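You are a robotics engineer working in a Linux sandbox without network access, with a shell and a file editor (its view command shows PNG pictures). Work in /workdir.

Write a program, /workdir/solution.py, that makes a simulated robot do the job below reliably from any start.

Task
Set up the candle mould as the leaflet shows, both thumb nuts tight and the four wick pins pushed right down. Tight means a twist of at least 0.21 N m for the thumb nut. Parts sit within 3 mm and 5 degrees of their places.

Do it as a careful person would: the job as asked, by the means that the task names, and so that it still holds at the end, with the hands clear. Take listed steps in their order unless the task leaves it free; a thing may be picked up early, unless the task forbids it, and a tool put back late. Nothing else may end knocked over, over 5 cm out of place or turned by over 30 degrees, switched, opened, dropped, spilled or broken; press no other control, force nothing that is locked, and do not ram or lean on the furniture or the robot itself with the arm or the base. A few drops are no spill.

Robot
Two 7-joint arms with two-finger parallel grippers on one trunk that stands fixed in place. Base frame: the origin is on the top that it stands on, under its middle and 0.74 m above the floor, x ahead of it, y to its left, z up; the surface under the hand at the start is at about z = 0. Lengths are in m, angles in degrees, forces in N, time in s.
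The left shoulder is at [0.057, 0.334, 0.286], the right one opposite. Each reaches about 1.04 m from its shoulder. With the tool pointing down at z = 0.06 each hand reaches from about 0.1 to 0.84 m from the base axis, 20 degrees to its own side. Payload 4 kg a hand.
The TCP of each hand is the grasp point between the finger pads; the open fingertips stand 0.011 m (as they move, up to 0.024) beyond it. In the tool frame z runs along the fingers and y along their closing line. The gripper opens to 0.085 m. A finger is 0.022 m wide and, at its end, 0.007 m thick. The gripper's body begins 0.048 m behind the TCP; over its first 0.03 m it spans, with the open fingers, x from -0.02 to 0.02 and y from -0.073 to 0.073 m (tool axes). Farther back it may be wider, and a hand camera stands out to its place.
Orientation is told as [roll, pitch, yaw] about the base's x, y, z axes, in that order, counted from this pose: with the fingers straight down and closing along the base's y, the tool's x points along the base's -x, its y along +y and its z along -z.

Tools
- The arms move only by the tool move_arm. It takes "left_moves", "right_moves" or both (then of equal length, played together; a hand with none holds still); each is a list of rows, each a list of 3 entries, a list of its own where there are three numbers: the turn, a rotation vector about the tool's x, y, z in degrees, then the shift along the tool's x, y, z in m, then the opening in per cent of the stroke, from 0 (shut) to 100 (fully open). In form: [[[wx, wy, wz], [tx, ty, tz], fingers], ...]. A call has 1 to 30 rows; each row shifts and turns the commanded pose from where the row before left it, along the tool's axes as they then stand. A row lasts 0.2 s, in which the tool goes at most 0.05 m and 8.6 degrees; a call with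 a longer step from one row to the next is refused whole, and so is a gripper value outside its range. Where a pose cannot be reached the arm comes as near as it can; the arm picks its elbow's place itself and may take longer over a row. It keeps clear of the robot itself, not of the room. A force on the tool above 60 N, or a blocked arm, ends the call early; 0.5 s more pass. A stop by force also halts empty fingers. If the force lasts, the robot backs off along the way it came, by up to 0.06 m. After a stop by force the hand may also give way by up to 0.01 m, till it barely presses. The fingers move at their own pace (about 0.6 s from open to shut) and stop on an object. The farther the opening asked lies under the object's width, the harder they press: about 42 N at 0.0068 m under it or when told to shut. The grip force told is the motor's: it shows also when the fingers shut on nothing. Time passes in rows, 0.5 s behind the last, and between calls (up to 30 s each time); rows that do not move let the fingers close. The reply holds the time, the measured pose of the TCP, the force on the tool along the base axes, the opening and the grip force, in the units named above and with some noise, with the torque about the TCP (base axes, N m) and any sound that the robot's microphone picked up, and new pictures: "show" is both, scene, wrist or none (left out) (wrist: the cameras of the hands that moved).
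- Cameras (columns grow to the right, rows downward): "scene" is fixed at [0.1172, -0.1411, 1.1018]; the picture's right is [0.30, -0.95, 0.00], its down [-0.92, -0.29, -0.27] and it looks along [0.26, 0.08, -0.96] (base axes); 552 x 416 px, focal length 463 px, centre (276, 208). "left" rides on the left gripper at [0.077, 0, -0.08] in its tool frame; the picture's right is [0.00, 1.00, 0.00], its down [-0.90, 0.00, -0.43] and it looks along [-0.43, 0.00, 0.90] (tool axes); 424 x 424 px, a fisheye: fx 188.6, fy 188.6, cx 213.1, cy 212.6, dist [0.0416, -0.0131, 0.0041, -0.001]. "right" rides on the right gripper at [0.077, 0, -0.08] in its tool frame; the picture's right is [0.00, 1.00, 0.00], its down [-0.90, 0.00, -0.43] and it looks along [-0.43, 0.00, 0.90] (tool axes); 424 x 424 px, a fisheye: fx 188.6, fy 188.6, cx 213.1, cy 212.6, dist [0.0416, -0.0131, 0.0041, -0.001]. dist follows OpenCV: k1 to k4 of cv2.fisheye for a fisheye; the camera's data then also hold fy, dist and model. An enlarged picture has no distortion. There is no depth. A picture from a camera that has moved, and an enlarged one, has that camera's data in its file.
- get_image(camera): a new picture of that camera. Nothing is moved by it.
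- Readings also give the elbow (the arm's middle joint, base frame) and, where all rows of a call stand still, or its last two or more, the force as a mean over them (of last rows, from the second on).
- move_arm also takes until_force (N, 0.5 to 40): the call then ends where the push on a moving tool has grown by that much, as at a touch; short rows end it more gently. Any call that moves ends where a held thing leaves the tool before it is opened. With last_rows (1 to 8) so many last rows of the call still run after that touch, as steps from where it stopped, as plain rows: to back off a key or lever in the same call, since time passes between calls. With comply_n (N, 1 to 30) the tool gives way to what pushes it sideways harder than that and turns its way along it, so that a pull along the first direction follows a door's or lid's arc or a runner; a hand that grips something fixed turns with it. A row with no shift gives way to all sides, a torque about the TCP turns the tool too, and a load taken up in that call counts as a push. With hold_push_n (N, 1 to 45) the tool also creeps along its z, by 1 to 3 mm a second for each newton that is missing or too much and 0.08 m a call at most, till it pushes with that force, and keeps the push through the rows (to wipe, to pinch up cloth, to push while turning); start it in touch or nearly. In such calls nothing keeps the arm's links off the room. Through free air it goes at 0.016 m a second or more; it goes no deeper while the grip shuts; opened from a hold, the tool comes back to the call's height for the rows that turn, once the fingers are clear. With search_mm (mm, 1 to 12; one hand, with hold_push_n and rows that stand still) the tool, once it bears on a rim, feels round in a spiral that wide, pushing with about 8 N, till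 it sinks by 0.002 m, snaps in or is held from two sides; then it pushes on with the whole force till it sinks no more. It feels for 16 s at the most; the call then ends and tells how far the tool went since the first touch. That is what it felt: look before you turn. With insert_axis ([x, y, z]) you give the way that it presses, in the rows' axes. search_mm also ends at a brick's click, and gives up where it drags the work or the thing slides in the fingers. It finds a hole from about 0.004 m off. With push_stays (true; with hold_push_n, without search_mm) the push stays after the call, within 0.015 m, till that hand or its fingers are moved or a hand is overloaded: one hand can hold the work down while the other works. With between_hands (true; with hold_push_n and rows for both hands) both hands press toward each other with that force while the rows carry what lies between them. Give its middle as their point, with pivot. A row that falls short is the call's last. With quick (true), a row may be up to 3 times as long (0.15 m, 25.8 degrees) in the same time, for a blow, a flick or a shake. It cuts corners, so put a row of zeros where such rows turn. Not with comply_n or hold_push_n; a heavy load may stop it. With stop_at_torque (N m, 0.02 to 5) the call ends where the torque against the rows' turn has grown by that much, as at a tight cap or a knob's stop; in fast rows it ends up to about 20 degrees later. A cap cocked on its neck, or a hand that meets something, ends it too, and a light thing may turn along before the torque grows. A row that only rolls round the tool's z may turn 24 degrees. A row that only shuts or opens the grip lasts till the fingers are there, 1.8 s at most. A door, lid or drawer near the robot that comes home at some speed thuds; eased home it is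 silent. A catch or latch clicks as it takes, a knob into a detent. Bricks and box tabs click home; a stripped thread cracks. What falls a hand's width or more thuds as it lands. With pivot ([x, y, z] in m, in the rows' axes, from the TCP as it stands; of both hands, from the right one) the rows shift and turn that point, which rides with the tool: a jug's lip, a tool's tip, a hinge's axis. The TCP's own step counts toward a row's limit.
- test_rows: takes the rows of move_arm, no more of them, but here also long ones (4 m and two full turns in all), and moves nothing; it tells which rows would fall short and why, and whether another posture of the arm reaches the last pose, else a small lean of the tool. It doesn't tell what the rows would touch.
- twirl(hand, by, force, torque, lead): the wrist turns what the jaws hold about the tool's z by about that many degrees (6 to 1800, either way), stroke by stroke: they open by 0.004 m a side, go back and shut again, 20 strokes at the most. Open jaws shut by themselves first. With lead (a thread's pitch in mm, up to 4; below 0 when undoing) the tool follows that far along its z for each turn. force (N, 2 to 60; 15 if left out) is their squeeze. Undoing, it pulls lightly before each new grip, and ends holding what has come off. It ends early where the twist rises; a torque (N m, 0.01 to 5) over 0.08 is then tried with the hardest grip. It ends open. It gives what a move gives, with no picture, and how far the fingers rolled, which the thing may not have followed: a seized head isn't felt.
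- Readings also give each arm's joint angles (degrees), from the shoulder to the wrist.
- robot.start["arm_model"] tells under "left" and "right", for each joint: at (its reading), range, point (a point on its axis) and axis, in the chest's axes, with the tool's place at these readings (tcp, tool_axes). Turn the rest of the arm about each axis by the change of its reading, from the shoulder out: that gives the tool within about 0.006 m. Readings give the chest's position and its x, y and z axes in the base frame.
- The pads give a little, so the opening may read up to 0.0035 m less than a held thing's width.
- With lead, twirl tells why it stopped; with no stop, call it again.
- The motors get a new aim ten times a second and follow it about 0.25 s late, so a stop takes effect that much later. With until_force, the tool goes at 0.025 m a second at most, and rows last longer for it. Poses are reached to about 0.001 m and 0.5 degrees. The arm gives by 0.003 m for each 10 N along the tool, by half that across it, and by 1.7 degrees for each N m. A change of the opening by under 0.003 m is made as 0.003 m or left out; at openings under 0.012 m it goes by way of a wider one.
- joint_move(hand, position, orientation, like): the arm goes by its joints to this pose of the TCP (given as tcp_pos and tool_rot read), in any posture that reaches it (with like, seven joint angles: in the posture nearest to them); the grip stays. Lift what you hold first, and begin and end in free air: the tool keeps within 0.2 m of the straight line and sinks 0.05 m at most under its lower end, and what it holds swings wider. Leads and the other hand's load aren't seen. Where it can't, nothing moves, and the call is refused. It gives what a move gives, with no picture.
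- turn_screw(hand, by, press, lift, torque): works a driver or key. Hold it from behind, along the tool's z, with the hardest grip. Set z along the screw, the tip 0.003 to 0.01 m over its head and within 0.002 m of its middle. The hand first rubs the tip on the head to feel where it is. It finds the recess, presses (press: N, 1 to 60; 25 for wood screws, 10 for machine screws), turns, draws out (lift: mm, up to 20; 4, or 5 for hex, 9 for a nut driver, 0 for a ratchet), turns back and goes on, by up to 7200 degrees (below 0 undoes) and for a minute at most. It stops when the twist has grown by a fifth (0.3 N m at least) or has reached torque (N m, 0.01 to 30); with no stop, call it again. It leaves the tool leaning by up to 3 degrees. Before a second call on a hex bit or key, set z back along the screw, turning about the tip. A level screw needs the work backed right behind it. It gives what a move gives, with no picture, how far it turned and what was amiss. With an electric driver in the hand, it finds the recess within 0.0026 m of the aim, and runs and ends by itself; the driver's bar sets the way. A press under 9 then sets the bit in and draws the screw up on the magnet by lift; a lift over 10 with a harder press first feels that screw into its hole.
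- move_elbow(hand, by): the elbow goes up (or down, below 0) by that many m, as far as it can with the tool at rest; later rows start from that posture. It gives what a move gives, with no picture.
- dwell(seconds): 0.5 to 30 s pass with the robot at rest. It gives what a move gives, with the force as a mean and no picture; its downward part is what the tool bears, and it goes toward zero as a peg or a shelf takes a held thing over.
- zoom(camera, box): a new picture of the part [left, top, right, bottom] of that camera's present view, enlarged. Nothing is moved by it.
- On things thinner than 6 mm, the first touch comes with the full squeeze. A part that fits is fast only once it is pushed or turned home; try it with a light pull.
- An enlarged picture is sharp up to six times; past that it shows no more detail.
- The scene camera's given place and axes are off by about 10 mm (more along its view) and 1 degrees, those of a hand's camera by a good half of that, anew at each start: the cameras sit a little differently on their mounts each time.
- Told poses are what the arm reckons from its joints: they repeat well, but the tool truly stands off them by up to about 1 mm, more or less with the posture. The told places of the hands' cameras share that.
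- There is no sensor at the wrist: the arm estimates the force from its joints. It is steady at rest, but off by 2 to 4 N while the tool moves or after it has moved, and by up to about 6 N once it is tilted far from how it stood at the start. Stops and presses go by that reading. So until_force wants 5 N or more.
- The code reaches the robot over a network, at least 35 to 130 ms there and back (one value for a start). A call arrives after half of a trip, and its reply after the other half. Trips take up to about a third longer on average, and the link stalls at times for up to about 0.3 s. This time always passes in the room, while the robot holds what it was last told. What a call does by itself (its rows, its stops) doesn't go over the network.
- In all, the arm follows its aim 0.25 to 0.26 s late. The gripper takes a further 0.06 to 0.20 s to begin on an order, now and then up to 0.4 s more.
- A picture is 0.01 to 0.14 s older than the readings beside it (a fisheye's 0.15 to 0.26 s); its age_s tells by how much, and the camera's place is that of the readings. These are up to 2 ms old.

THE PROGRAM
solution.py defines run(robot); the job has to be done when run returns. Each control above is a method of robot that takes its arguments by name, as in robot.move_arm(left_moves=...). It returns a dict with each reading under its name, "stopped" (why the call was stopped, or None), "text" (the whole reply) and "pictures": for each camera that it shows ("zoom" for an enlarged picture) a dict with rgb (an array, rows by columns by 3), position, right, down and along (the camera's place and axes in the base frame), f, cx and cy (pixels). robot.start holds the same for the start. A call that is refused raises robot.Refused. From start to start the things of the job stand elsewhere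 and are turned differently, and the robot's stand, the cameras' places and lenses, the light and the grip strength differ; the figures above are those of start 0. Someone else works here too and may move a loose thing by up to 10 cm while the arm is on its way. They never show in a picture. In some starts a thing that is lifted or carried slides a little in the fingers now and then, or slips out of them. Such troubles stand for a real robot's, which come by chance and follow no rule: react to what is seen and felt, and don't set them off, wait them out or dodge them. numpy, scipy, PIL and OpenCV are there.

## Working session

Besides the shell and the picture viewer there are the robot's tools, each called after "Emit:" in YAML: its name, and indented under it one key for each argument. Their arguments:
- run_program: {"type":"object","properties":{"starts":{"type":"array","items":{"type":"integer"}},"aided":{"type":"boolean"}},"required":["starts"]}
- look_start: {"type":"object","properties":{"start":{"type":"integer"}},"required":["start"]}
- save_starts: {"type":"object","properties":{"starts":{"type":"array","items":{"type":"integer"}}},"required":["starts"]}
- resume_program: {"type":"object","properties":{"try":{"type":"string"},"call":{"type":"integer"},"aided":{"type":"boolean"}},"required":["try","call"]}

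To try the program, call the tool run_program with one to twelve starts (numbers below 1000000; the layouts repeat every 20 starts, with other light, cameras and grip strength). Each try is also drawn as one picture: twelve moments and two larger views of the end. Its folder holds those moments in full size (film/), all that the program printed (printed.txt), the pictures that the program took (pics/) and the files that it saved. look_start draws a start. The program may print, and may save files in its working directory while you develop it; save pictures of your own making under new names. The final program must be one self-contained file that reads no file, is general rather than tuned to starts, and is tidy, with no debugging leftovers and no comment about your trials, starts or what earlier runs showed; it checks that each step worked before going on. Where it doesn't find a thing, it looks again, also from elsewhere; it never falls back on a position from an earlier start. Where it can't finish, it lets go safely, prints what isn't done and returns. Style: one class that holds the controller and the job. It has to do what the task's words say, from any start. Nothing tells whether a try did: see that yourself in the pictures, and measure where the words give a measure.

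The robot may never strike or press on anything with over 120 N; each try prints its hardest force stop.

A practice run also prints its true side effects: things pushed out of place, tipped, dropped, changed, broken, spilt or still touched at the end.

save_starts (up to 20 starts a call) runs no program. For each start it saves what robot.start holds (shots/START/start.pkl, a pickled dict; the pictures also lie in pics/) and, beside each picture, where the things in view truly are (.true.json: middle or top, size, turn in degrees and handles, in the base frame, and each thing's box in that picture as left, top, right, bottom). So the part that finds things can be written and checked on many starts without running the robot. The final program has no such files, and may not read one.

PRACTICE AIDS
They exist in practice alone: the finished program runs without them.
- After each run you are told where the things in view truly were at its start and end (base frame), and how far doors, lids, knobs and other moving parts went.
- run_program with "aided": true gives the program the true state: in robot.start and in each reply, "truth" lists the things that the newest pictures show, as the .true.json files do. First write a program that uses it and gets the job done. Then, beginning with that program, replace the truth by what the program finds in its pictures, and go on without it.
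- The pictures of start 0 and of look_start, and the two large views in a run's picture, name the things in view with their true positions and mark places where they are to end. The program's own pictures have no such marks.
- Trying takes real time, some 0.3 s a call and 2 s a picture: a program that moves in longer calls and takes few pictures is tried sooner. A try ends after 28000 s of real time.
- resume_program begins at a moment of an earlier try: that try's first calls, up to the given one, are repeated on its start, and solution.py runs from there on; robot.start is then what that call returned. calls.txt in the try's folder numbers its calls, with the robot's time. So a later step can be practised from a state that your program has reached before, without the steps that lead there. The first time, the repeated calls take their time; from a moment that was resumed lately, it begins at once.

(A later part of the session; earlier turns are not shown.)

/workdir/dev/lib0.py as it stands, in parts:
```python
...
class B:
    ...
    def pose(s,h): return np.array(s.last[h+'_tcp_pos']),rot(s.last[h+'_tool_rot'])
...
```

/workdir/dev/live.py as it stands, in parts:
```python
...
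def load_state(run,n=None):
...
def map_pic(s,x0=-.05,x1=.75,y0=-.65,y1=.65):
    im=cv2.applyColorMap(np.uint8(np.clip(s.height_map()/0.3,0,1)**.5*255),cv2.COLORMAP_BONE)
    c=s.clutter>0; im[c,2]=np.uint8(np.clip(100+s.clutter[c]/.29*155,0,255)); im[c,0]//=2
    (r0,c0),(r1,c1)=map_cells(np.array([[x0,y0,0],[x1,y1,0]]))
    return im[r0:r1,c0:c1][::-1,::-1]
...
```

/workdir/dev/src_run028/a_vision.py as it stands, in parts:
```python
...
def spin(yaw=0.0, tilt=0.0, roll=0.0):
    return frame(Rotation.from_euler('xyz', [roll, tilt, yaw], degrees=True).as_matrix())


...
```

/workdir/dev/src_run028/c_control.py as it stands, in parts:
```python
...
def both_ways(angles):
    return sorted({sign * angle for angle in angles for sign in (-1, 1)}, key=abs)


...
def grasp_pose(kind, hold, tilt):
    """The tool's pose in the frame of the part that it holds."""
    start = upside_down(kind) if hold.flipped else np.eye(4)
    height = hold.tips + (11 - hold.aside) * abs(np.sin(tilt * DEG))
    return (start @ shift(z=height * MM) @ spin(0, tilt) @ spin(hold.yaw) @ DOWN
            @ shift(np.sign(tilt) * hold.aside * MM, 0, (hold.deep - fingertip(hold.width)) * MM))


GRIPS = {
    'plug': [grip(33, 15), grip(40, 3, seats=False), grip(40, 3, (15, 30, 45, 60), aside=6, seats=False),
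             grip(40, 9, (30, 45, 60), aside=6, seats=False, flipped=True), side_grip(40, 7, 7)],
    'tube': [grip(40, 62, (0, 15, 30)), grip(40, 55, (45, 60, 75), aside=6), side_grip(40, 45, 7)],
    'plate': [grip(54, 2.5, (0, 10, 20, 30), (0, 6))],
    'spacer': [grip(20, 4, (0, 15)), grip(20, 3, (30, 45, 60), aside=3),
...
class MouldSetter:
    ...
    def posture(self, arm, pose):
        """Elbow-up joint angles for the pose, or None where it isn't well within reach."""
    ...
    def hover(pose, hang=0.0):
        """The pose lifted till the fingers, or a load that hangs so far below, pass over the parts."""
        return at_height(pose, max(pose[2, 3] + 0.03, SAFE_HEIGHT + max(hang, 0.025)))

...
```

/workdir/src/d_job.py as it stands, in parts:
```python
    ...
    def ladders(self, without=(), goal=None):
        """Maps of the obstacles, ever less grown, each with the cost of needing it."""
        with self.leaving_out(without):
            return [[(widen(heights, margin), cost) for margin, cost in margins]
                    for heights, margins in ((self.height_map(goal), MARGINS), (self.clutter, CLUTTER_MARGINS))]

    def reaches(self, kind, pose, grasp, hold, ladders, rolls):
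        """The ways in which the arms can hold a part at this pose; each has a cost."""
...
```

```bash
cd /workdir && cat src/c_control.py
```

```text
# ----------------------------------------------------------------- the job

# Clearances in mm with their costs: from measured things, and from the generous outlines of the rest.
MARGINS = ((14, 0.0), (9, 1.0), (6, 2.5), (4, 5.0), (2, 12.0))
CLUTTER_MARGINS = ((12, 0.0), (6, 1.0), (2, 2.5), (-2, 5.0), (-6, 9.0), (-10, 15.0), (-16, 25.0))
WRIST = 0.31
MAST = (-0.05, 0.0)
SAFE_HEIGHT = 0.2
FINGER_ROOM = 6
NUT_TORQUES = (0.34, 0.34, 0.3, 0.27, 0.24, 0.22)
THREAD_PITCH = 1.25
PIN_PUSH = 45
DRAG_PUSH = 10
TRIES = 14
STILL = np.zeros((2, 3))
# Places that a hand may pass through on its way: how far out from its shoulder, and how high (m).
STOPS = (*product((0.4, 0.27, 0.52), (0.32, 0.42)), (0.15, 0.43))
# Places to look from: the arm's side, then how far ahead and to the left of the mould's guide bar (m).
STATIONS = ((-1, -0.06, -0.42), (1, -0.06, 0.4), (1, -0.22, 0.15), (-1, -0.22, -0.15), (1, -0.3, 0.42),
            (1, -0.1, 0.08), (1, 0.04, 0.26), (-1, 0.02, -0.22), (-1, -0.3, -0.36), (1, -0.34, 0.0), (-1, -0.3, -0.05))

# The parts in the leaflet's order, all in mm: their places along the mould, the height of their feet
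# there, how far above that they first meet the mould, how far they are tried in from there, by how much
# they may miss and still slide in, and the aim's likely errors (along, across and in degrees).
SEATS = {
    'plug': Bag(places=CELLS, height=12, entry=8, probe=6, play=2.5, scatter=(1.5, 1.5, 0)),
    'tube': Bag(places=CELLS, height=26, entry=12, probe=6, play=3, scatter=(1.8, 1.5, 0)),
    'plate': Bag(places=(0,), height=111, entry=55.5, probe=8, play=1.5, scatter=(0.9, 0.9, 0.2)),
    'spacer': Bag(places=RODS, height=124, entry=42.5, probe=6, play=1.8, scatter=(1.2, 1.2, 0)),
    'bar': Bag(places=(0,), height=144, entry=22.5, probe=8, play=1.5, scatter=(0.9, 0.9, 0.2)),
    'nut': Bag(places=RODS, height=154, entry=12.5, probe=6, play=1.5, scatter=(1.2, 1.2, 0)),
    'pin': Bag(places=CELLS, height=19, entry=135, probe=11, play=3.2, scatter=(2.2, 1.2, 0)),
}
# How far above their seats parts stand till they are screwed or pressed down (mm).
PROUD = {'nut': 6, 'pin': 7}
STEPS = [(kind, place) for kind, seat in SEATS.items() for place in seat.places]
# How far round a part the stand that it comes on may reach, and how high it is at most (m).
STANDS = {'pin': (0.05, 0.07), 'plate': (0.16, 0.02), 'bar': (0.12, 0.02)}


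def seat_pose(kind, place):
    return shift(place * MM, 0, SEATS[kind].height * MM)


def mouths(kind):
    """The points of a part that have to find their way on to or into the mould."""
    return np.outer(RODS if kind in LONG else (0,), (MM, 0, 0))


def mast_gap(elbow, tool):
    """How near the forearm comes to the robot's mast."""
    return norm(np.linspace(elbow, apply(tool, (0, 0, -WRIST)), 8)[:, :2] - MAST, axis=1).min()


def both_ways(angles):
    return sorted({sign * angle for angle in angles for sign in (-1, 1)}, key=abs)


def either_end(thing):
    """The moves that leave a thing as it lies but for which end counts as its foot."""
    return [np.eye(4)] + [upside_down(thing.kind)] * (thing.kind in REVERSIBLE and lean(thing.pose) > 20)


def grip(width, tips, tilts=(0,), rolls=(0,), aside=0, seats=True, flipped=False, deep=0, yaw=0):
    """A way to hold a part: its width there, the fingertips' height over its foot (or, if flipped, under
    its top), the hand's possible tilts along and across the pads, how far toward the pads' lower corner
    the part's axis lies, and whether the part can be seated when held so."""
    return Bag(width=width, tips=tips, tilts=tilts, rolls=rolls, aside=aside, seats=seats, flipped=flipped,
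               deep=deep, yaw=yaw)


def side_grip(width, middle, deep, by_ends=False):
    """A way to lift a lying part: the pads' middle is so far along its axis, and they reach so deep past it."""
    return grip(width, middle - 11, (90,), seats=False, deep=deep, yaw=90 * by_ends)


def grasp_pose(kind, hold, tilt):
    """The tool's pose in the frame of the part that it holds."""
    start = upside_down(kind) if hold.flipped else np.eye(4)
    height = hold.tips + (11 - hold.aside) * abs(np.sin(tilt * DEG))
    return (start @ shift(z=height * MM) @ spin(0, tilt) @ spin(hold.yaw) @ DOWN
            @ shift(np.sign(tilt) * hold.aside * MM, 0, (hold.deep - fingertip(hold.width)) * MM))


GRIPS = {
    'plug': [grip(33, 15), grip(40, 3, seats=False), grip(40, 3, (15, 30, 45, 60), aside=6, seats=False),
             grip(40, 9, (30, 45, 60), aside=6, seats=False, flipped=True), side_grip(40, 7, 7)],
    'tube': [grip(40, 62, (0, 15, 30)), grip(40, 55, (45, 60, 75), aside=6), side_grip(40, 45, 7)],
    'plate': [grip(54, 2.5, (0, 10, 20, 30), (0, 6))],
    'spacer': [grip(20, 4, (0, 15)), grip(20, 3, (30, 45, 60), aside=3),
               side_grip(20, 10, 4), side_grip(20, 10, 4, by_ends=True)],
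    'bar': [grip(20, 1, (0, 10, 20), (0, 7, 14, 21))],
    'nut': [grip(30, 5), grip(30, 2, (15, 30, 45, 60), aside=6, seats=False),
            grip(30, 2, (30, 45, 60), aside=6, seats=False, flipped=True),
            side_grip(30, 10, 6), side_grip(16, 8, 8, by_ends=True)],
    'pin': [grip(14, 138, (0, 15)), grip(14, 135, (60, 75), aside=3), side_grip(14, 145, 3.5),
            side_grip(3, 110, 2.5), side_grip(3, 70, 2), side_grip(3, 35, 1.5)],
}
# How far from their middles (mm) the long parts are pressed to drag them, and how: the plate in one of its holes.
DRAGS = {'plate': (CELLS[-1], grip(0, 4, (0, 15))), 'bar': (125, grip(0, 10, (0, 15, 30), aside=11))}


# What is raised when a step didn't work, but may on another try.
Trouble = RuntimeError


class MouldSetter:
    """Drives the two arms and does the job."""

    def __init__(self, robot):
        self.robot = robot
        self.now = dict(robot.start)
        self.arms = [self.describe_arm('left', 1), self.describe_arm('right', -1)]
        self.bench = np.eye(4)
        self.leaflet = self.wall = self.base = None
        self.clutter = np.zeros(MAP_SIZE, np.float32)
        self.table = np.zeros(MAP_SIZE, bool)
        self.loose, self.rests, self.built, self.placed = [], [], [], None
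        self.lost, self.looked_at, self.failed = [], [], []

    # ---------------------------------------------------------- readings

    def call(self, control, **arguments):
        try:
            reply = getattr(self.robot, control)(**arguments)
        except self.robot.Refused as refusal:
            raise Trouble(f'{control} was refused: {refusal}') from None
        self.now.update(reply)
        return reply

    def tool(self, arm):
        roll, pitch, yaw = self.now[arm.name + '_tool_rot']
        return shift(*self.now[arm.name + '_tcp_pos']) @ spin(yaw, pitch, roll) @ DOWN

    def width(self, arm):
        return self.now[arm.name + '_width'] / MM

    def joints(self, arm):
        return np.radians(self.now[arm.name + '_joint angles'])

    # -------------------------------------------------------- kinematics

    def describe_arm(self, name, side):
        model, lens = self.now['arm_model'][name], self.now['pictures'][name]
        arm = Bag(name=name, side=side, parked=False, held=None, plan=None, opening=85.0,
                  lens=Bag(f=lens['f'], centre=np.array([lens['cx'], lens['cy']]) - 0.5, dist=lens['dist']),
                  at=np.radians(model['at']), limits=np.radians(model['range']),
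                  points=np.array(model['point']) + self.now['chest position'],
                  axes=unit(np.array(model['axis'])))
        arm.cross = np.cross(np.eye(3), arm.axes[:, None])
        arm.tool = self.tool(arm)
        arm.mount = inv(arm.tool) @ camera_pose(lens)
        return arm

    @staticmethod
    def forward(arm, joints):
        """The tool's pose, and a point on each joint's axis with that axis."""
        angles = (joints - arm.at)[:, None, None]
        turns = np.eye(3) + np.sin(angles) * arm.cross + (1 - np.cos(angles)) * arm.cross @ arm.cross
        rotation, place = np.eye(3), np.zeros(3)
        points, axes = np.zeros((7, 3)), np.zeros((7, 3))
        for k in range(7):
            points[k], axes[k] = rotation @ arm.points[k] + place, rotation @ arm.axes[k]
            rotation = rotation @ turns[k]
            place = points[k] - rotation @ arm.points[k]
        return frame(rotation, place) @ arm.tool, points, axes

    def posture(self, arm, pose):
        """Elbow-up joint angles for the pose, or None where it isn't well within reach."""
        def angle(start, end, axis):
            return np.arctan2(np.cross(start, end) @ axis, start @ end)

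        upper, fore = 0.421, 0.314
        wrist = apply(pose, (0, 0, -WRIST))
        aim = wrist - arm.points[1]
        if not 0.255 < norm(aim) < 0.722:
            return None
        for _ in range(3):
            reach = min(norm(aim), upper + fore - MM)
            rise = np.arccos((upper ** 2 + reach ** 2 - fore ** 2) / (2 * upper * reach))
            bend = np.arccos((reach ** 2 - upper ** 2 - fore ** 2) / (2 * upper * fore))
            joints = np.array([np.arctan2(aim[1], aim[0]) * arm.axes[0, 2],
                               np.arccos(unit(aim)[2]) - rise, 0, bend, 0, 0, 0])
            straight, points, axes = self.forward(arm, joints)
            aim = aim + wrist - apply(straight, (0, 0, -WRIST))
        hinge = unit(np.cross(straight[:3, 2], pose[:3, 2]))
        joints[4:6] = angle(axes[5], hinge, axes[4]), angle(straight[:3, 2], pose[:3, 2], hinge)
        bent, _, axes = self.forward(arm, joints)
        joints[6] = angle(bent[:3, 0], pose[:3, 0], axes[6])
        spare = np.array([10, 5, 0, 2, 60, 3, 8]) * DEG
        free = ((joints > arm.limits[:, 0] + spare) & (joints < arm.limits[:, 1] - spare)).all()
        return joints if free and mast_gap(points[3], pose) > 0.1 else None

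    # ---------------------------------------------------------- the room

    def assembly(self, further=0):
        """The shapes of the mould as far as it is built, or so many steps further, in the base's frame."""
        return group('base') + [(SHAPES[kind], seat_pose(kind, place)) for kind, place in STEPS[:len(self.built) + further]]

    def stages(self):
        """What the mould may look like, since a part that was let go on it may or may not be there."""
        return [self.assembly()] + [self.assembly(1)] * bool(self.placed and not self.busy_arm())

    def scene(self):
        """Every known part that rests somewhere, with its pose."""
        parts = bodies(self.loose)
        if self.base is not None:
            parts += [(form, self.base @ place) for form, place in self.assembly()]
        return parts

    @contextmanager
    def leaving_out(self, things):
        """Treats these loose things as gone for a while."""
        loose = self.loose
        self.loose = [thing for thing in loose if all(thing is not other for other in things)]
        try:
            yield
        finally:
            self.loose = loose

    def stand(self):
        """Outlines of the robot's own mast and of the feet of its arms."""
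        def post(x, y, radius, top):
            return np.vstack([circle(x, z, radius)[::4, :3] for z in (0, top)]) * MM + (0, y * MM, 0)

        feet = [post(*arm.points[0, :2] / MM, 50, 350) for arm in self.arms]
        block = corners(shape((174, 50, 111)), shift(-0.013))
        return feet + [block, post(0, 0, 50, 35), post(-5, 0, 20, 900), post(-65, 0, 45, 900)]

    def height_map(self, goal=None):
        """Heights of all measured things, but for the rod that a part is to go on at the goal."""
        heights = np.zeros(MAP_SIZE, np.float32)
        parts = [(form, pose) for form, pose in self.scene()
                 if goal is None or form is not SHAPES['rod'] or apart(pose, goal) > MM]
        for points in self.stand() + [body_points(form, pose) for form, pose in parts]:
            raise_map(heights, points, points[:, 2].max())
        if self.leaflet is not None:
            back, side, _ = np.moveaxis(apply(inv(self.leaflet), MAP_POINTS) / MM, 2, 0)
            # Farther to the right, the leaflets of other kits may lean along the same line.
            leaning = (abs(side) < 214) | (side < -400)
            heights = np.maximum(heights, leaning * np.clip((back + 3) * 1.85, 0, 272) * MM)
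        if self.wall is not None:
            heights[apply(inv(self.wall), MAP_POINTS)[..., 0] > -0.015] = 2.0
        return heights.astype(np.float32)

    @staticmethod
    def hover(pose, hang=0.0):
        """The pose lifted till the fingers, or a load that hangs so far below, pass over the parts."""
        return at_height(pose, max(pose[2, 3] + 0.03, SAFE_HEIGHT + max(hang, 0.025)))

    def way_is_free(self, arm, start, end, points, heights):
        """Tells whether the points, which ride on the tool, pass over the heights in a joint move."""
        pose, chain, _ = self.forward(arm, start)
        least_gap, way = min(0.085, mast_gap(chain[3], pose) - 0.01), np.linspace(start, end, 34)[1:-1]
        for joints in way.reshape(4, 8, 7).swapaxes(0, 1).reshape(-1, 7)[::-1]:
            pose, chain, _ = self.forward(arm, joints)
            if not is_clear(heights, apply(pose, points)) or mast_gap(chain[3], pose) < least_gap:
                return False
        return True

    def route(self, arm, goal, detour):
        """The fewest postures by way of which the arm gets freely to the goal; a detour has one at least."""
        start, end = self.joints(arm), self.posture(arm, goal)
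        if end is None:
            raise Trouble(f'a pose is out of reach of the {arm.name} arm')
        stops = []
        for (out, height), part in product(STOPS, (0.5, 0, 1, 0.25, 0.75)):
            stops.append(self.posture(arm, shift(arm.points[1, 0] + out, arm.points[1, 1], height) @ spin(180) @ DOWN))
            stops[-1][[0, 6]] = (start + part * (end - start))[[0, 6]]
        lifts = [self.posture(arm, shift(z=rise) @ pose) for rise in (0.06, 0.12) for pose in (self.tool(arm), goal)]
        stops += [joints for joints in lifts if joints is not None]
        stops.sort(key=lambda joints: np.random.rand() if detour else norm(joints - start) + norm(joints - end))
        heights, points = self.height_map(), hand_points(self.width(arm))[::3]
        if arm.held:
            points = np.vstack([points, body_points(SHAPES[arm.held.kind], arm.held.in_hand)])
        for margin, clutter_margin in ((14, 14), (4, 4), (2, -16), (-6, -40)):
            grown = np.maximum(widen(heights, margin), widen(self.clutter, clutter_margin))
            unreached, routes = dict(enumerate(stops)), [[start]]
            for route in routes:
                if len(route) > detour and self.way_is_free(arm, route[-1], end, points, grown):
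                    return route[1:] + [end]
                for k, joints in list(unreached.items()):
                    if self.way_is_free(arm, route[-1], joints, points, grown):
                        routes.append(route + [unreached.pop(k)])
        raise Trouble(f'there is no free way for the {arm.name} arm')

    # ------------------------------------------------------------ motion

    def check_grip(self, arm):
        """Notes where the held part has gone if it has slipped out: perhaps on to its seat."""
        thing, tool = arm.held, self.tool(arm)
        if thing and (self.width(arm) < max(thing.width - 6, 0.8) or 'left the tool' in (self.now['stopped'] or '')):
            arm.held = None
            if arm.plan.spot is None and apart(tool, arm.plan.put.tool) < 0.04:
                self.placed = thing.kind
            self.lost.append((thing.kind, shift(*tool[:2, 3], 0.012)))
            raise Trouble(f'the {thing.kind} has slipped out')

    def send(self, arm, rows, **options):
        """Plays rows of turn and shift; returns why they were stopped, or None."""
        rows = [[np.degrees(turning).tolist(), list(map(float, way)), arm.opening / 0.85]
                for turning, way in rows]
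        for first in range(0, len(rows), 30):
            reply = self.call('move_arm', **{arm.name + '_moves': rows[first:first + 30]}, **options)
            self.check_grip(arm)
            if 'blocked' in (reply['stopped'] or ''):
                raise Trouble(f'the {arm.name} arm is blocked')
            if reply['stopped']:
                return reply['stopped']
        return None

    def move(self, arm, goal, step=0.04, rest=2, **options):
        """Goes straight to the goal, reckoned from the measured pose, and lets the arm settle."""
        change = inv(self.tool(arm)) @ goal
        turning = twist(change)
        count = int(max(norm(change[:3, 3]) / step, norm(turning) / 0.13)) + 1
        rows = [(turning / count, turn(-turning * k / count) @ change[:3, 3] / count) for k in range(count)]
        return self.send(arm, rows + [STILL] * rest, **options)

    def feel(self, arm, goal, force=9, step=0.005):
        """Goes slowly toward the goal and stops at a touch; returns how far it stays short (mm)."""
        self.move(arm, goal, step, until_force=force)
        return norm(self.tool(arm)[:3, 3] - goal[:3, 3]) / MM

    def fingers(self, arm, opening):
        arm.opening = float(np.clip(opening, 0, 85))
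        self.send(arm, [STILL])

    def glide(self, arm, end, goal=None, halvings=3):
        """Moves the joints evenly to the end posture, in pieces where the robot wants that; tells if it could."""
        start = self.joints(arm)
        poses = np.array([self.forward(arm, joints)[0] for joints in np.linspace(start, end, 15)])
        path, goal = poses[:, :3, 3], poses[-1] if goal is None else goal
        bulge = norm(path - np.linspace(path[0], path[-1], 15), axis=1).max()
        if bulge < 0.16 and path[:, 2].min() > path[[0, -1], 2].min() - 0.04:
            orientation = Rotation.from_matrix((goal @ DOWN)[:3, :3]).as_euler('xyz', degrees=True)
            with suppress(self.robot.Refused):
                self.now.update(self.robot.joint_move(hand=arm.name, position=goal[:3, 3].tolist(),
                                                      orientation=orientation.tolist(), like=np.degrees(end).tolist()))
                arm.parked = False
                self.check_grip(arm)
                if self.now['stopped']:
                    raise Trouble(f'the {arm.name} arm was stopped on its way')
                return True
        return halvings > 0 and self.glide(arm, (start + end) / 2, None, halvings - 1) \
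            and self.glide(arm, end, goal, halvings - 1)

    def swing(self, arm, goal):
        """Goes by the joints to a pose in free air."""
        for detour in (False, True):
            *stops, end = self.route(arm, goal, detour)
            if all(self.glide(arm, joints) for joints in stops) and self.glide(arm, end, goal):
                return self.call('dwell', seconds=0.5)
        raise Trouble(f'the {arm.name} arm refuses the way')

    def park(self, arm):
        """Turns the arm aside, along the wall and high above the table; where it can't, draws it in."""
        shoulder = shift(*arm.points[1, :2], 0.42)
        aside = frame(self.bench[:3, :3]) @ shift(y=0.26 * arm.side)
        for place in () if arm.parked else (aside, shift(0.15, 0, 0.01), shift(0.1, -0.12 * arm.side, 0.01)):
            with suppress(Trouble):
                self.swing(arm, shoulder @ place @ spin(180) @ DOWN)
                arm.parked = place is aside
                return

    def travel(self, arm, goal):
        self.park(self.arms[arm is self.arms[0]])
        self.swing(arm, goal)

    def go_over(self, spot, views=()):
        """Brings an open hand upright over this spot, for a view unlike the given ones; returns its arm."""
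        heights, options = widen(np.maximum(self.height_map(), self.clutter), 12), []
        for arm, yaw, tilt in product(self.arms, range(0, 360, 30), (0, -20, -40)):
            pose = self.hover(shift(*spot[:2, 3]) @ spin(yaw, tilt) @ DOWN)
            low, high = self.posture(arm, shift(z=-0.04) @ pose), self.posture(arm, pose)
            if low is not None and high is not None and is_clear(heights, apply(pose, hand_points(85))):
                cost = abs(high - self.joints(arm)).max() + abs(high[6]) + arm.parked - tilt
                cost += sum(max(0, 0.12 - apart(pose @ arm.mount, view.pose)) * 200 for view in views)
                options.append((cost, arm, pose))
        if not options:
            raise Trouble('no hand can get over a place')
        _, arm, pose = min(options, key=lambda option: option[0])
        self.travel(arm, pose)
        self.fingers(arm, 85)
        return arm

    def rise(self, arm):
        """Lifts the hand straight up to where it can travel."""
        here = self.tool(arm)
        hang = here[2, 3] - underside(arm.held.kind, here @ arm.held.in_hand) if arm.held else 0
        if here[2, 3] < SAFE_HEIGHT + max(hang, 0.025) - 0.005:
            self.move(arm, shift(z=0.02) @ here, step=0.01, rest=0)
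            self.move(arm, self.hover(here, hang), step=0.03, rest=0)

    # ----------------------------------------------------------- looking

    def view(self, arm, box=None):
        """The hand camera's whole picture, or an enlarged one of the box."""
        if box is None:
            picture = self.robot.get_image(camera=arm.name)['pictures'][arm.name]
        else:
            picture = self.robot.zoom(camera=arm.name, box=box)['pictures']['zoom']
        view = make_view(picture, self.tool(arm) @ arm.mount)
        view.tool, view.boxes = self.tool(arm), finger_boxes(self.width(arm))
        view.dist = arm.lens.dist if box is None else None
        return view

    def zoom(self, arm, points, pad):
        """An enlarged picture of the points and of pad (m) round them."""
        points = np.atleast_2d(points)
        eye = Bag(pose=self.tool(arm) @ arm.mount, **vars(arm.lens))
        pixels = project(eye, points)
        border = pad * eye.f / norm(points - eye.pose[:3, 3], axis=1).min()
        limit = 0.9 * eye.centre.min()
        low = np.clip(pixels.min(0) - border, eye.centre - limit, eye.centre + limit)
        high = np.clip(pixels.max(0) + border, eye.centre - limit, eye.centre + limit)
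        half = np.clip((high - low).max() / 2, 30, 150)
        middle = np.clip((low + high) / 2, eye.centre - limit + half, eye.centre + limit - half)
        return self.view(arm, np.rint([*(middle - half), *(middle + half)]).astype(int).tolist())

    def calibrate(self, arm):
        """Finds how the camera really sits on the hand from its views of the finger pads; tells if it did."""
        shots = []
        for opening in (85, 51):
            self.fingers(arm, opening)
            self.call('dwell', seconds=0.5)
            pads = finger_pads(self.width(arm))
            points = body_points(pads, np.eye(4))
            for side in (-1, 1):
                view = self.zoom(arm, apply(self.tool(arm), points[points[:, 1] * side > 0]), 0.011)
                view.boxes = None
                shots.append((view, pads))
        self.fingers(arm, 85)

        def sights(offset):
            return [sight(view, [(pads, view.tool @ offset)], view.tool @ offset) for view, pads in shots]

        rough = search(sights(np.eye(4)), np.array([16, 16, 28, 0, 0, 0]) * UNITS, np.array([1, 1, 2, 1, 1, 1]) * UNITS)
        fits = []
        for seam in (0, -1.55, 1.55):
            offset = rough @ shift(y=seam * MM)
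            for _ in range(2):
                found = fit(sights(offset), np.array([8, 8, 12, 0.7, 0.7, 0.7]) * UNITS, offset)
                offset = offset @ found.change
            fits.append((found.match, offset))
        match, offset = max(fits, key=lambda pair: pair[0])
        if match > 0.6:
            arm.mount = inv(offset) @ arm.mount
        return match > 0.8
```

```bash
cd /workdir && for s in 276; do grep -nE "TROUBLE|Trouble|plan|PLAN|SEEK|choose" runs/028_start$s/log.txt | cut -c1-220 | tail -30; ls runs/028_start$s | head -60; done; cat dev/live.py; cat dev/tail.py | head -80
```

```text
48:  choose 0s right cost 5.5 pick 0.0 put 5.0 w33 tilt 0 plug at [162.  34.   0.] lean 0
84:  choose 0s right cost 0.4 pick 0.0 put 0.0 w33 tilt 0 plug at [177.2 193.2   0. ] lean 0
118:  choose 7s left cost 10.7 pick 0.0 put 0.0 w40 tilt -15 plug at [270. 362.   0.] lean 0 SPOT [341.9 432.4] lean 0
138:  choose 0s left cost 0.4 pick 0.0 put 0.0 w33 tilt 0 plug at [342.4 432.3   0. ] lean 0
172:  choose 4s left cost 27.4 pick 10.0 put 0.0 w40 tilt -30 plug at [634.3 285.    0. ] lean 0 SPOT [542.2 393.7] lean 0
191:  choose 0s left cost 5.5 pick 0.0 put 5.0 w33 tilt 0 plug at [543.3 393.6   0. ] lean 0
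245:  choose 1s right cost 0.8 pick 0.0 put 0.0 w40 tilt 0 tube at [230.6 272.5   0. ] lean 0
279:  choose 0s left cost 1.5 pick 0.0 put 0.0 w40 tilt 0 tube at [368.  312.3   0. ] lean 0
318:  choose 0s left cost 0.4 pick 0.0 put 0.0 w40 tilt 0 tube at [492.7 291.3   0. ] lean 0
353:!! choose: RuntimeError no tube can be reached
356:!! choose: RuntimeError no tube can be reached
359:!! choose: RuntimeError no tube can be reached
362:!! choose: RuntimeError no tube can be reached
365:!! choose: RuntimeError no tube can be reached
368:!! choose: RuntimeError no tube can be reached
371:!! choose: RuntimeError no tube can be reached
374:!! choose: RuntimeError no tube can be reached
377:!! choose: RuntimeError no tube can be reached
380:!! choose: RuntimeError no tube can be reached
383:!! choose: RuntimeError no tube can be reached
386:!! choose: RuntimeError no tube can be reached
389:!! choose: RuntimeError no tube can be reached
392:!! choose: RuntimeError no tube can be reached
calls.txt
chart0031.pkl
chart0038.pkl
chart0050.pkl
chart0062.pkl
chart0075.pkl
chart0100.pkl
f0110.jpg
f0113.jpg
f0120.jpg
f0121.jpg
f0124.jpg
f0124.pkl
f0127.jpg
f0132.jpg
f0134.jpg
f0138.jpg
f0138.pkl
f0142.jpg
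f0145.jpg
f0152.jpg
f0153.jpg
f0153.pkl
f0156.jpg
f0159.jpg
f0162.jpg
f0164.jpg
f0168.jpg
f0168.pkl
f0175.jpg
f0178.jpg
f0185.jpg
f0194.jpg
f0197.jpg
f0204.jpg
f0205.jpg
f0208.jpg
f0208.pkl
f0211.jpg
f0214.jpg
f0216.jpg
f0220.jpg
f0220.pkl
f0225.jpg
f0228.jpg
f0235.jpg
f0244.jpg
f0247.jpg
f0254.jpg
f0255.jpg
f0255.pkl
f0258.jpg
f0258.pkl
f0261.jpg
f0264.jpg
f0266.jpg
f0270.jpg
f0270.pkl
f0277.jpg
f0280.jpg
import os,pickle,glob,time,sys
exec(''.join(open('/workdir/src/'+f).read() for f in sorted(os.listdir('/workdir/src'))))
np.set_printoptions(precision=1,suppress=True,linewidth=200)
NAMES={'silicone plug':'plug','mould tube':'tube','wick pin':'pin','pouring plate':'plate','pin guide bar':'bar','spacer':'spacer','mould base':'base','thumb nut':'nut'}
def P(p): return f"{p[:3,3]*1000}{twist(p)/DEG}"
def mkv(d):
    v=make_view(d['pic'],d['pose']); v.tool=d['tool']; v.boxes=d['boxes']; v.dist=d['dist']; return v
def load_chart(f):
    vs,limbs=pickle.load(open(f,'rb')); vs=[mkv(d) for d in vs]; return make_chart(vs[0],vs[1:],limbs)
def chart_pic(ch):
    l=ch.colours
    return np.uint8(np.clip(np.dstack([l['light']+2*l['blue'],l['light']+l['yellow'],l['light']+2*l['red']+l['yellow']])*90+128,0,255)*(0.3+0.7*ch.seen[...,None]))[::-1,::-1]
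def load_state(run,n=None):
    d0=f'/workdir/runs/{run}/'; fs=sorted(glob.glob(d0+'state*.pkl')); f=fs[-1] if n is None else d0+f'state{n:04d}.pkl'
    d=pickle.load(open(f,'rb')); st=pickle.load(open(d0+'start.pkl','rb'))
    class R: start=st
    s=MouldSetter(R)
    old='placed' not in d
    for a,x in zip(s.arms,d.pop('arms')):
        a.parked,a.opening,a.held=x[1:4]
        if not old: a.mount=x[0]
    s.now.update(d.pop('now',{}))
    for t in d['loose']: t.askew=getattr(t,'askew',False)
    s.__dict__.update(d); s.clutter=s.clutter.astype(np.float32); return s
def map_pic(s,x0=-.05,x1=.75,y0=-.65,y1=.65):
    im=cv2.applyColorMap(np.uint8(np.clip(s.height_map()/0.3,0,1)**.5*255),cv2.COLORMAP_BONE)
    c=s.clutter>0; im[c,2]=np.uint8(np.clip(100+s.clutter[c]/.29*155,0,255)); im[c,0]//=2
    (r0,c0),(r1,c1)=map_cells(np.array([[x0,y0,0],[x1,y1,0]]))
    return im[r0:r1,c0:c1][::-1,::-1]
def crop(im,x0=-.05,x1=.75,y0=-.65,y1=.65):
    (r0,c0),(r1,c1)=map_cells(np.array([[x0,y0,0],[x1,y1,0]])); return im[::-1,::-1][r0:r1,c0:c1][::-1,::-1]
import json
def pic_of(d,n):
    calls=[int(l.split()[0]) for l in open(d+'/calls.txt') if l.split() and l.split()[-1] in('zoom','get_image')]
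    fs=sorted((int(os.path.basename(g).split('_')[0]),g) for g in glob.glob(d+'/pics/*.png')); fs=[g for k,g in fs if k>0]
    g=fs[calls.index(n)]; j=json.load(open(g[:-3]+'json')); j['rgb']=cv2.imread(g)[:,:,::-1].copy(); return j


# ---- development only
import pickle, time, traceback, sys, os
_count=[0]; _t0=time.time(); SAVE=True
_logf=[]
def log(*a):
    if not _logf: _logf.append(open('log.txt','w'))
    print(*a,file=_logf[0],flush=True)
np.set_printoptions(precision=1,suppress=True,linewidth=200)
def P(p): return f"{p[:3,3]*1000}{twist(p)/DEG}"
_truth={}
def _note(r):
    T=r.get('truth')
    if T is not None:
        _truth['last']=T
        for t in T:
            if 'nut' in t['name'] and not _truth.get('nut'): _truth['nut']=1; log('NUT',t)
def _logcall(control,kw,r):
    a=kw.get('hand') or ('left' if 'left_moves' in kw else 'right' if 'right_moves' in kw else None)
    if a:
        extra=[l for l in r['text'].split('\n') if not l.startswith(('left','right','chest','time_s','stopped','truth','stops so'))]
        opts=' '.join(f'{k[:5]}={v}' for k,v in kw.items() if k not in('left_moves','right_moves','hand','position','orientation','like'))
        log(f"      #{_count[0]} t{r['time_s']:.0f} {control[:5]} {a[0]} {opts} {np.array(r[a+'_tcp_pos'])*1000} {np.array(r[a+'_tool_rot'])} F{np.array(r[a+'_force'])} T{np.round(np.array(r[a+'_wrist_torque'])*100).astype(int)} w{r[a+'_width']*1000:.1f} g{r[a+'_gripper_force']:.0f}",(r['stopped'] or '').replace('the force on the tool changed by as much as was asked','TOUCH').split('; the commanded')[0][:130],*[e[:400] for e in extra])
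class _Spy:
    def __init__(s,r): s._r=r
    def __getattr__(s,k):
        f=getattr(s._r,k)
        if k in('start','Refused'): return f
        def g(**kw):
            if time.time()-_t0>MAXREAL[0]: raise SystemExit('real time is up')
            try: r=f(**kw)
            except Exception as e: log('      REFUSED',k,str(e)[:300]); raise
            _count[0]+=1; _note(r); _logcall(k,kw,r)
            if k in('zoom','get_image'):
                for p in r['pictures'].values(): _truth['pic']=p
            return r
        return g
MAXREAL=[9000]
_view=MouldSetter.view
def _v(self,*a,**k):
    v=_view(self,*a,**k); v.n=_count[0]; v.pic=_truth['pic']; return v
MouldSetter.view=_v
_chart=MouldSetter.chart; _mc=make_chart; _raw=[]
def make_chart(whole,tiles,limbs):
    _raw.append(([dict(pic=v.pic,pose=v.pose,tool=v.tool,boxes=v.boxes,dist=v.dist) for v in [whole]+tiles],limbs))
    if SAVE: pickle.dump(_raw[-1],open(f'chart{_count[0]:04d}.pkl','wb'))
    _raw.clear(); return _mc(whole,tiles,limbs)
_measure=measure; _quiet=[0]
def _pack(views): return [dict(pic=v.pic,pose=v.pose,tool=v.tool,boxes=v.boxes,dist=v.dist) for v in views]
def _kind(f): return [k for k in SHAPES if SHAPES[k] is f][0]
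def _draw(views,parts,screens,name):
    ims=[]
    for v in views:
        im=((v.rgb[:,:,::-1]/255.)**.7*255).astype(np.uint8).copy()
        s=parts and sight(v,parts,parts[0][1],screens)
        if s and len(s.points):
            uv,n,_=edge_pixels(s,np.eye(4)); off,w=find_edges(v,uv,n,2.)
            for u,o,ww in zip(uv,off,w): cv2.circle(im,tuple(int(a) for a in u*16),8,(0,255,0) if ww>0 and abs(o)<1.3 else (0,0,255),-1,cv2.LINE_AA,4)
        ims.append(im)
    cv2.imwrite(name,np.hstack(ims))
def measure(views,parts,pivot,sigmas,spans=None,screens=()):
    r=_measure(views,parts,pivot,sigmas,spans,screens)
    if not _quiet[0]:
        who=sys._getframe(1).f_code.co_name.replace('<genexpr>','locate_base')
        log(f"    fit {who} {_kind(parts[0][0])} #{views[0].n} {P(inv(pivot)@r.pose)} m{r.match:.2f} n{r.count}")
        if SAVE and _truth.get('drawn')!=views[0].n:
            _truth['drawn']=views[0].n
            _draw(views,[(f,r.pose@p) for f,p in parts],screens,f'f{views[0].n:04d}.jpg')
            if r.match<.7 or who=='inspect': pickle.dump((_pack(views),[(_kind(f),p) for f,p in parts],pivot,r.pose,[(_kind(f),p) for f,p in screens]),open(f'f{views[0].n:04d}.pkl','wb'))
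    return r
_identify=identify
def identify(view,kind,place,floor,screens):
    views=[view]
    _quiet[0]+=1; t=time.process_time()
    try: b=_identify(view,kind,place,floor,screens)
    finally: _quiet[0]-=1
    log(f'    identify {kind} #{views[0].n} at {place*1000} floor {floor*1000:.0f} cpu {time.process_time()-t:.0f}',b and f'{hub(b)[:3,3]*1000} lean {lean(b.pose):.0f} askew {b.askew} m{b.match:.2f} n{b.count}')
    _draw(views,b and [(SHAPES[kind],b.pose)],screens,f'i{views[0].n:04d}.jpg')
    pickle.dump((_pack(views),kind,place,[(_kind(f),p) for f,p in screens],_truth.get('last'),floor),open(f'i{views[0].n:04d}.pkl','wb'))
```

```bash
cd /workdir && cat > /tmp/t276.py <<'E'
exec(open('/workdir/dev/live.py').read())
s=load_state('028_start276')
print(len(s.built),[(t.kind,np.round(t.pose[:3,3]*1000)) for t in s.loose])
print([ (a.name,a.points[1]) for a in s.arms])
t=[t for t in s.loose if t.kind=='tube'][0]
L=s.ladders([t])
for hold in GRIPS['tube']:
    for tilt in both_ways(hold.tilts):
        g=grasp_pose('tube',hold,tilt)
        ws=s.reaches('tube',t.pose,g,hold,L,hold.rolls)
        # kinematic only
        n=0;m=0
        for yaw in range(0,360,10):
            tool=t.pose@spin(yaw)@g
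            for a in s.arms:
                if s.posture(a,tool) is not None:
                    n+=1
                    if s.posture(a,s.hover(tool,tool[2,3])) is not None: m+=1
        print(tilt,len(ws),[(w.arm.name,round(w.cost,1)) for w in ws][:5],'kin',n,m)
im=map_pic(s); cv2.imwrite('/workdir/v/a.png',cv2.resize(im,None,fx=1.2,fy=1.2))
E
python /tmp/t276.py
```

```text
7 [('plate', array([255.,  51.,   9.])), ('bar', array([465.,  53.,   9.])), ('pin', array([ 442., -309.,    6.])), ('pin', array([ 442., -270.,    6.])), ('pin', array([ 442., -231.,    6.])), ('pin', array([ 442., -192.,    6.])), ('nut', array([ 255., -178.,    0.])), ('nut', array([ 386., -195.,    0.])), ('spacer', array([ 340., -330.,    0.])), ('tube', array([ 463., -336.,   20.])), ('spacer', array([ 306., -247.,    0.]))]
[('left', array([0.1, 0.3, 0.3])), ('right', array([ 0.1, -0.3,  0.3]))]
0 0 [] kin 33 0
15 0 [] kin 34 30
-15 0 [] kin 32 27
-30 0 [] kin 32 29
30 0 [] kin 32 30
45 0 [] kin 25 23
-45 0 [] kin 23 20
-60 0 [] kin 23 18
60 0 [] kin 24 21
75 0 [] kin 22 15
-75 0 [] kin 22 16
90 0 [] kin 15 11
-90 0 [] kin 17 14
```

View /workdir/v/a.png

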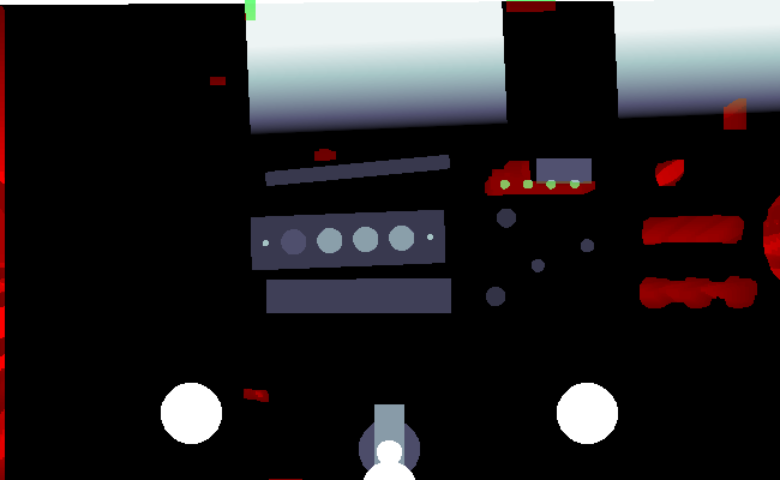

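```bash
cd /workdir && sed -n 1,47p runs/028_start276/log.txt | cut -c1-260; ls runs/028_start276 | grep -E "^(i|t|state|chart)" | tr '\n' ' '
```

```text
      #1 t2 move_ l  [251.2 189.8 419.9] [ 0.  -9.9  0.1] F[-1.   0.8 -1.2] T[-34 -16  -9] w85.2 g0 
      #2 t5 move_ r  [ 250.9 -190.4  419.9] [ 0.1 -9.7  0.1] F[-1.4 -0.2 -1.2] T[ 19 -22  -4] w85.2 g0 
      #3 t8 joint l  [250.5 190.  420.1] [ -0.2 -10.1   0. ] F[-0.7  0.6  0.8] T[-20  -3  -6] w85.2 g0 
      #5 t10 move_ l  [250.5 189.9 420.1] [ -0.2 -10.1   0. ] F[-0.8  0.4  0.8] T[-16  -5  -6] w85.2 g0 
      #9 t13 move_ l  [250.5 190.  420. ] [ -0.2 -10.1   0. ] F[-0.7  0.4  0.8] T[-17  -3  -5] w51.2 g0 
      #13 t16 move_ l  [250.5 189.9 420. ] [ -0.2 -10.1   0. ] F[-0.8  0.5  0.8] T[-18  -4  -5] w85.2 g0 
  calibrate 0s True [ 81.3  -2.3 -87.3][-19.6 -19.6  89. ]
      #14 t20 joint r  [ 249.6 -190.6  420.4] [-0.1 -9.9  0. ] F[-0.6 -0.1  0.2] T[  6   6 -29] w85.2 g0 
      #16 t22 move_ r  [ 249.5 -190.6  420.4] [-0.1 -9.9  0.1] F[-0.5 -0.2  0.2] T[  6   7 -28] w85.2 g0 
      #20 t25 move_ r  [ 249.5 -190.6  420.3] [-0.1 -9.9  0.1] F[-0.4 -0.2  0.2] T[  6   8 -28] w51.2 g0 
      #24 t28 move_ r  [ 249.5 -190.6  420.3] [-0.1 -9.9  0.1] F[-0.4 -0.2  0.3] T[  6   9 -28] w85.2 g0 
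  calibrate 0s True [ 86.5  -0.2 -81.1][-20.2 -20.4  88.4]
  first_look 2s [464.5  53.2   0. ][0.  0.  5.4]
      #39 t38 joint l  [ 35.5 594.4 419.9] [   0.     0.1 -174.5] F[ 1.4 -0.7  0. ] T[10 12 -1] w85.2 g0 
      #41 t42 joint r  [ 444.2 -371.   420.2] [  0.1   0.1 -39.7] F[ 0.2  0.9 -0.1] T[  3  11 -26] w85.2 g0 
      #43 t44 move_ r  [ 444.1 -370.5  420.3] [  0.1   0.1 -39.6] F[0.1 0.9 0. ] T[  3  11 -26] w85.2 g0 
      #51 t50 joint r  [  82.7 -594.1  420.3] [   0.2   -0.2 -174.7] F[ 1.2 -0.7 -0.3] T[ 23  16 -19] w85.2 g0 
      #53 t55 joint l  [367.6 445.4 419.8] [ 0.2  0.  50.3] F[-3.  -0.3 -2.7] T[ -4 -44  -6] w85.2 g0 
      #55 t57 move_ l  [367.3 445.8 419.8] [ 0.2  0.  50.4] F[-3.2 -0.4 -2.5] T[ -4 -45  -6] w85.2 g0 
  find_base 2s True [349.4  69.2   0. ][-0.   0.  92.9]
  take_stock 9s 4 charts base [349.4  69.2   0. ][-0.   0.  92.9] pla[255.3  50.8]1.85 bar[465.1  52.8]1.86 pin[ 442.1 -309.1]1.83 pin[ 441.8 -269.7]1.81 pin[ 441.9 -231. ]1.80 pin[ 441.7 -192.3]1.74 tub[368.  312.3]1.74 tub[230.7 272.5]1.68 tub[492.7 291.3]1.
      #63 t73 joint l  [ 57.2 595.6 419.8] [   0.1    0.2 -179.7] F[ 1.6  0.4 -1.6] T[ 0 15 -6] w85.2 g0 
      #65 t78 joint r  [ 329.7 -410.9  420.8] [   0.    -0.4 -109.5] F[-0.2 -1.5 -0.9] T[ 14  11 -16] w85.2 g0 
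      #66 t81 joint r  [245.7 -97.9 420. ] [  0.   -0.3 -44.8] F[ 0.3 -0.9  0.1] T[ 29  -4 -23] w85.2 g0 
      #68 t83 move_ r  [245.6 -98.5 420.1] [  0.1  -0.3 -44.9] F[ 0.1 -0.5  0. ] T[ 36   6 -26] w85.2 g0 
  take_stock 2s 5 charts base [349.4  69.2   0. ][-0.   0.  92.9] pla[255.3  50.8]1.85 bar[465.1  52.8]1.86 pin[ 442.1 -309.1]1.83 pin[ 441.8 -269.7]1.81 pin[ 441.9 -231. ]1.80 pin[ 441.7 -192.3]1.74 tub[368.  312.3]1.74 tub[230.7 272.5]1.68 tub[492.7 291.3]1.
  suspects 1s tube True [366 310  90]0 [230 270  90]0 [490 292  90]0 [238  96  90]0 [238  44  90]0 [238  -8  90]0 [ 490 -262   90]0 [776 278  90]0
      #76 t92 joint r  [237.6  96.3 224.7] [ -0.2   0.1 -90.1] F[-0.1  0.   0.8] T[ 19  14 -21] w85.2 g0 
      #78 t94 move_ r  [237.5  96.1 224.9] [ -0.2   0.1 -90.1] F[-0.1  0.   0.8] T[ 19  14 -21] w85.2 g0 
    identify tube #79 at [238.  96.  90.] floor 24 cpu 1 None
      #80 t97 joint r  [238.2  43.9 225.2] [  -0.1    0.2 -119.8] F[-0.2  1.  -0.1] T[-5  5 -1] w85.2 g0 
      #82 t99 move_ r  [238.1  44.  225. ] [  -0.1    0.2 -119.7] F[-0.2  1.  -0.2] T[-5  5 -1] w85.2 g0 
    identify tube #83 at [238.  44.  90.] floor 24 cpu 1 None
      #84 t102 joint r  [237.7  -8.5 225.1] [  -0.2    0.2 -120.2] F[-0.1  1.9 -0.2] T[-21  -5 -16] w85.2 g0 
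      #86 t103 move_ r  [238.1  -8.2 225.3] [  -0.1    0.1 -120.2] F[-0.1  1.9 -0.7] T[-18  -9 -17] w85.2 g0 
    identify tube #87 at [238.  -8.  90.] floor 24 cpu 1 None
      #88 t109 joint r  [ 381.5 -412.9  326.1] [   0.2    0.2 -149.7] F[-0.7  1.  -0.7] T[-14   3 -16] w85.2 g0 
      #89 t113 joint r  [  60.3 -595.2  420.5] [   0.     0.2 -179.7] F[-0.4 -1.1 -1.5] T[ 41 -12 -13] w85.2 g0 
      #91 t118 joint l  [161.9 471.2 420.2] [-0.1 -0.1 90.5] F[-1.7  1.   0.8] T[-35 -22 -11] w85.2 g0 
      #93 t120 move_ l  [161.8 471.4 420.2] [-0.1 -0.1 90.6] F[-1.7  0.8  0.8] T[-33 -22 -10] w85.2 g0 
  take_stock 2s 6 charts base [349.4  69.2   0. ][-0.   0.  92.9] pla[255.3  50.8]1.85 bar[465.1  52.8]1.86 pin[ 442.1 -309.1]1.83 pin[ 441.8 -269.7]1.81 pin[ 441.9 -231. ]1.80 pin[ 441.7 -192.3]1.74 tub[368.  312.3]1.74 tub[230.7 272.5]1.68 tub[492.7 291.3]1.
  suspects 2s tube True [366 310  90]0 [230 270  90]0 [490 292  90]0 [238  96  90]0 [238  44  90]0 [238  -8  90]0 [ 490 -262   90]0 [776 278  90]0
      #101 t128 joint l  [ 57.7 595.5 420.4] [   0.1   -0.2 -179.7] F[-1.5 -0.6  0. ] T[-14 -26 -10] w85.2 g0 
      #103 t135 joint r  [ 489.7 -261.9  224.7] [  0.   -0.1 179.9] F[-0.1 -2.3 -1.1] T[ 38   8 -25] w85.2 g0 
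      #105 t137 move_ r  [ 489.6 -262.4  224.9] [  0.   -0.1 179.9] F[ 0.  -2.2 -1.2] T[ 37   9 -25] w85.2 g0 
    identify tube #106 at [ 490. -262.   90.] floor 0 cpu 1 [ 463.2 -291.1   19.9] lean 90 askew False m0.71 n97
  take_stock 1s 6 charts base [349.4  69.2   0. ][-0.   0.  92.9] pla[255.3  50.8]1.85 bar[465.1  52.8]1.86 pin[ 442.1 -309.1]1.83 pin[ 441.8 -269.7]1.81 pin[ 441.9 -231. ]1.80 pin[ 441.7 -192.3]1.74 tub[368.  312.3]1.74 tub[230.7 272.5]1.68 tub[492.7 291.3]1.
chart0031.pkl chart0038.pkl chart0050.pkl chart0062.pkl chart0075.pkl chart0100.pkl i0079.jpg i0079.pkl i0083.jpg i0083.pkl i0087.jpg i0087.pkl i0106.jpg i0106.pkl state0106.pkl state0138.pkl state0168.pkl state0220.pkl state0270.pkl state0322.pkl state0358.pkl state0389.pkl state0392.pkl 
```

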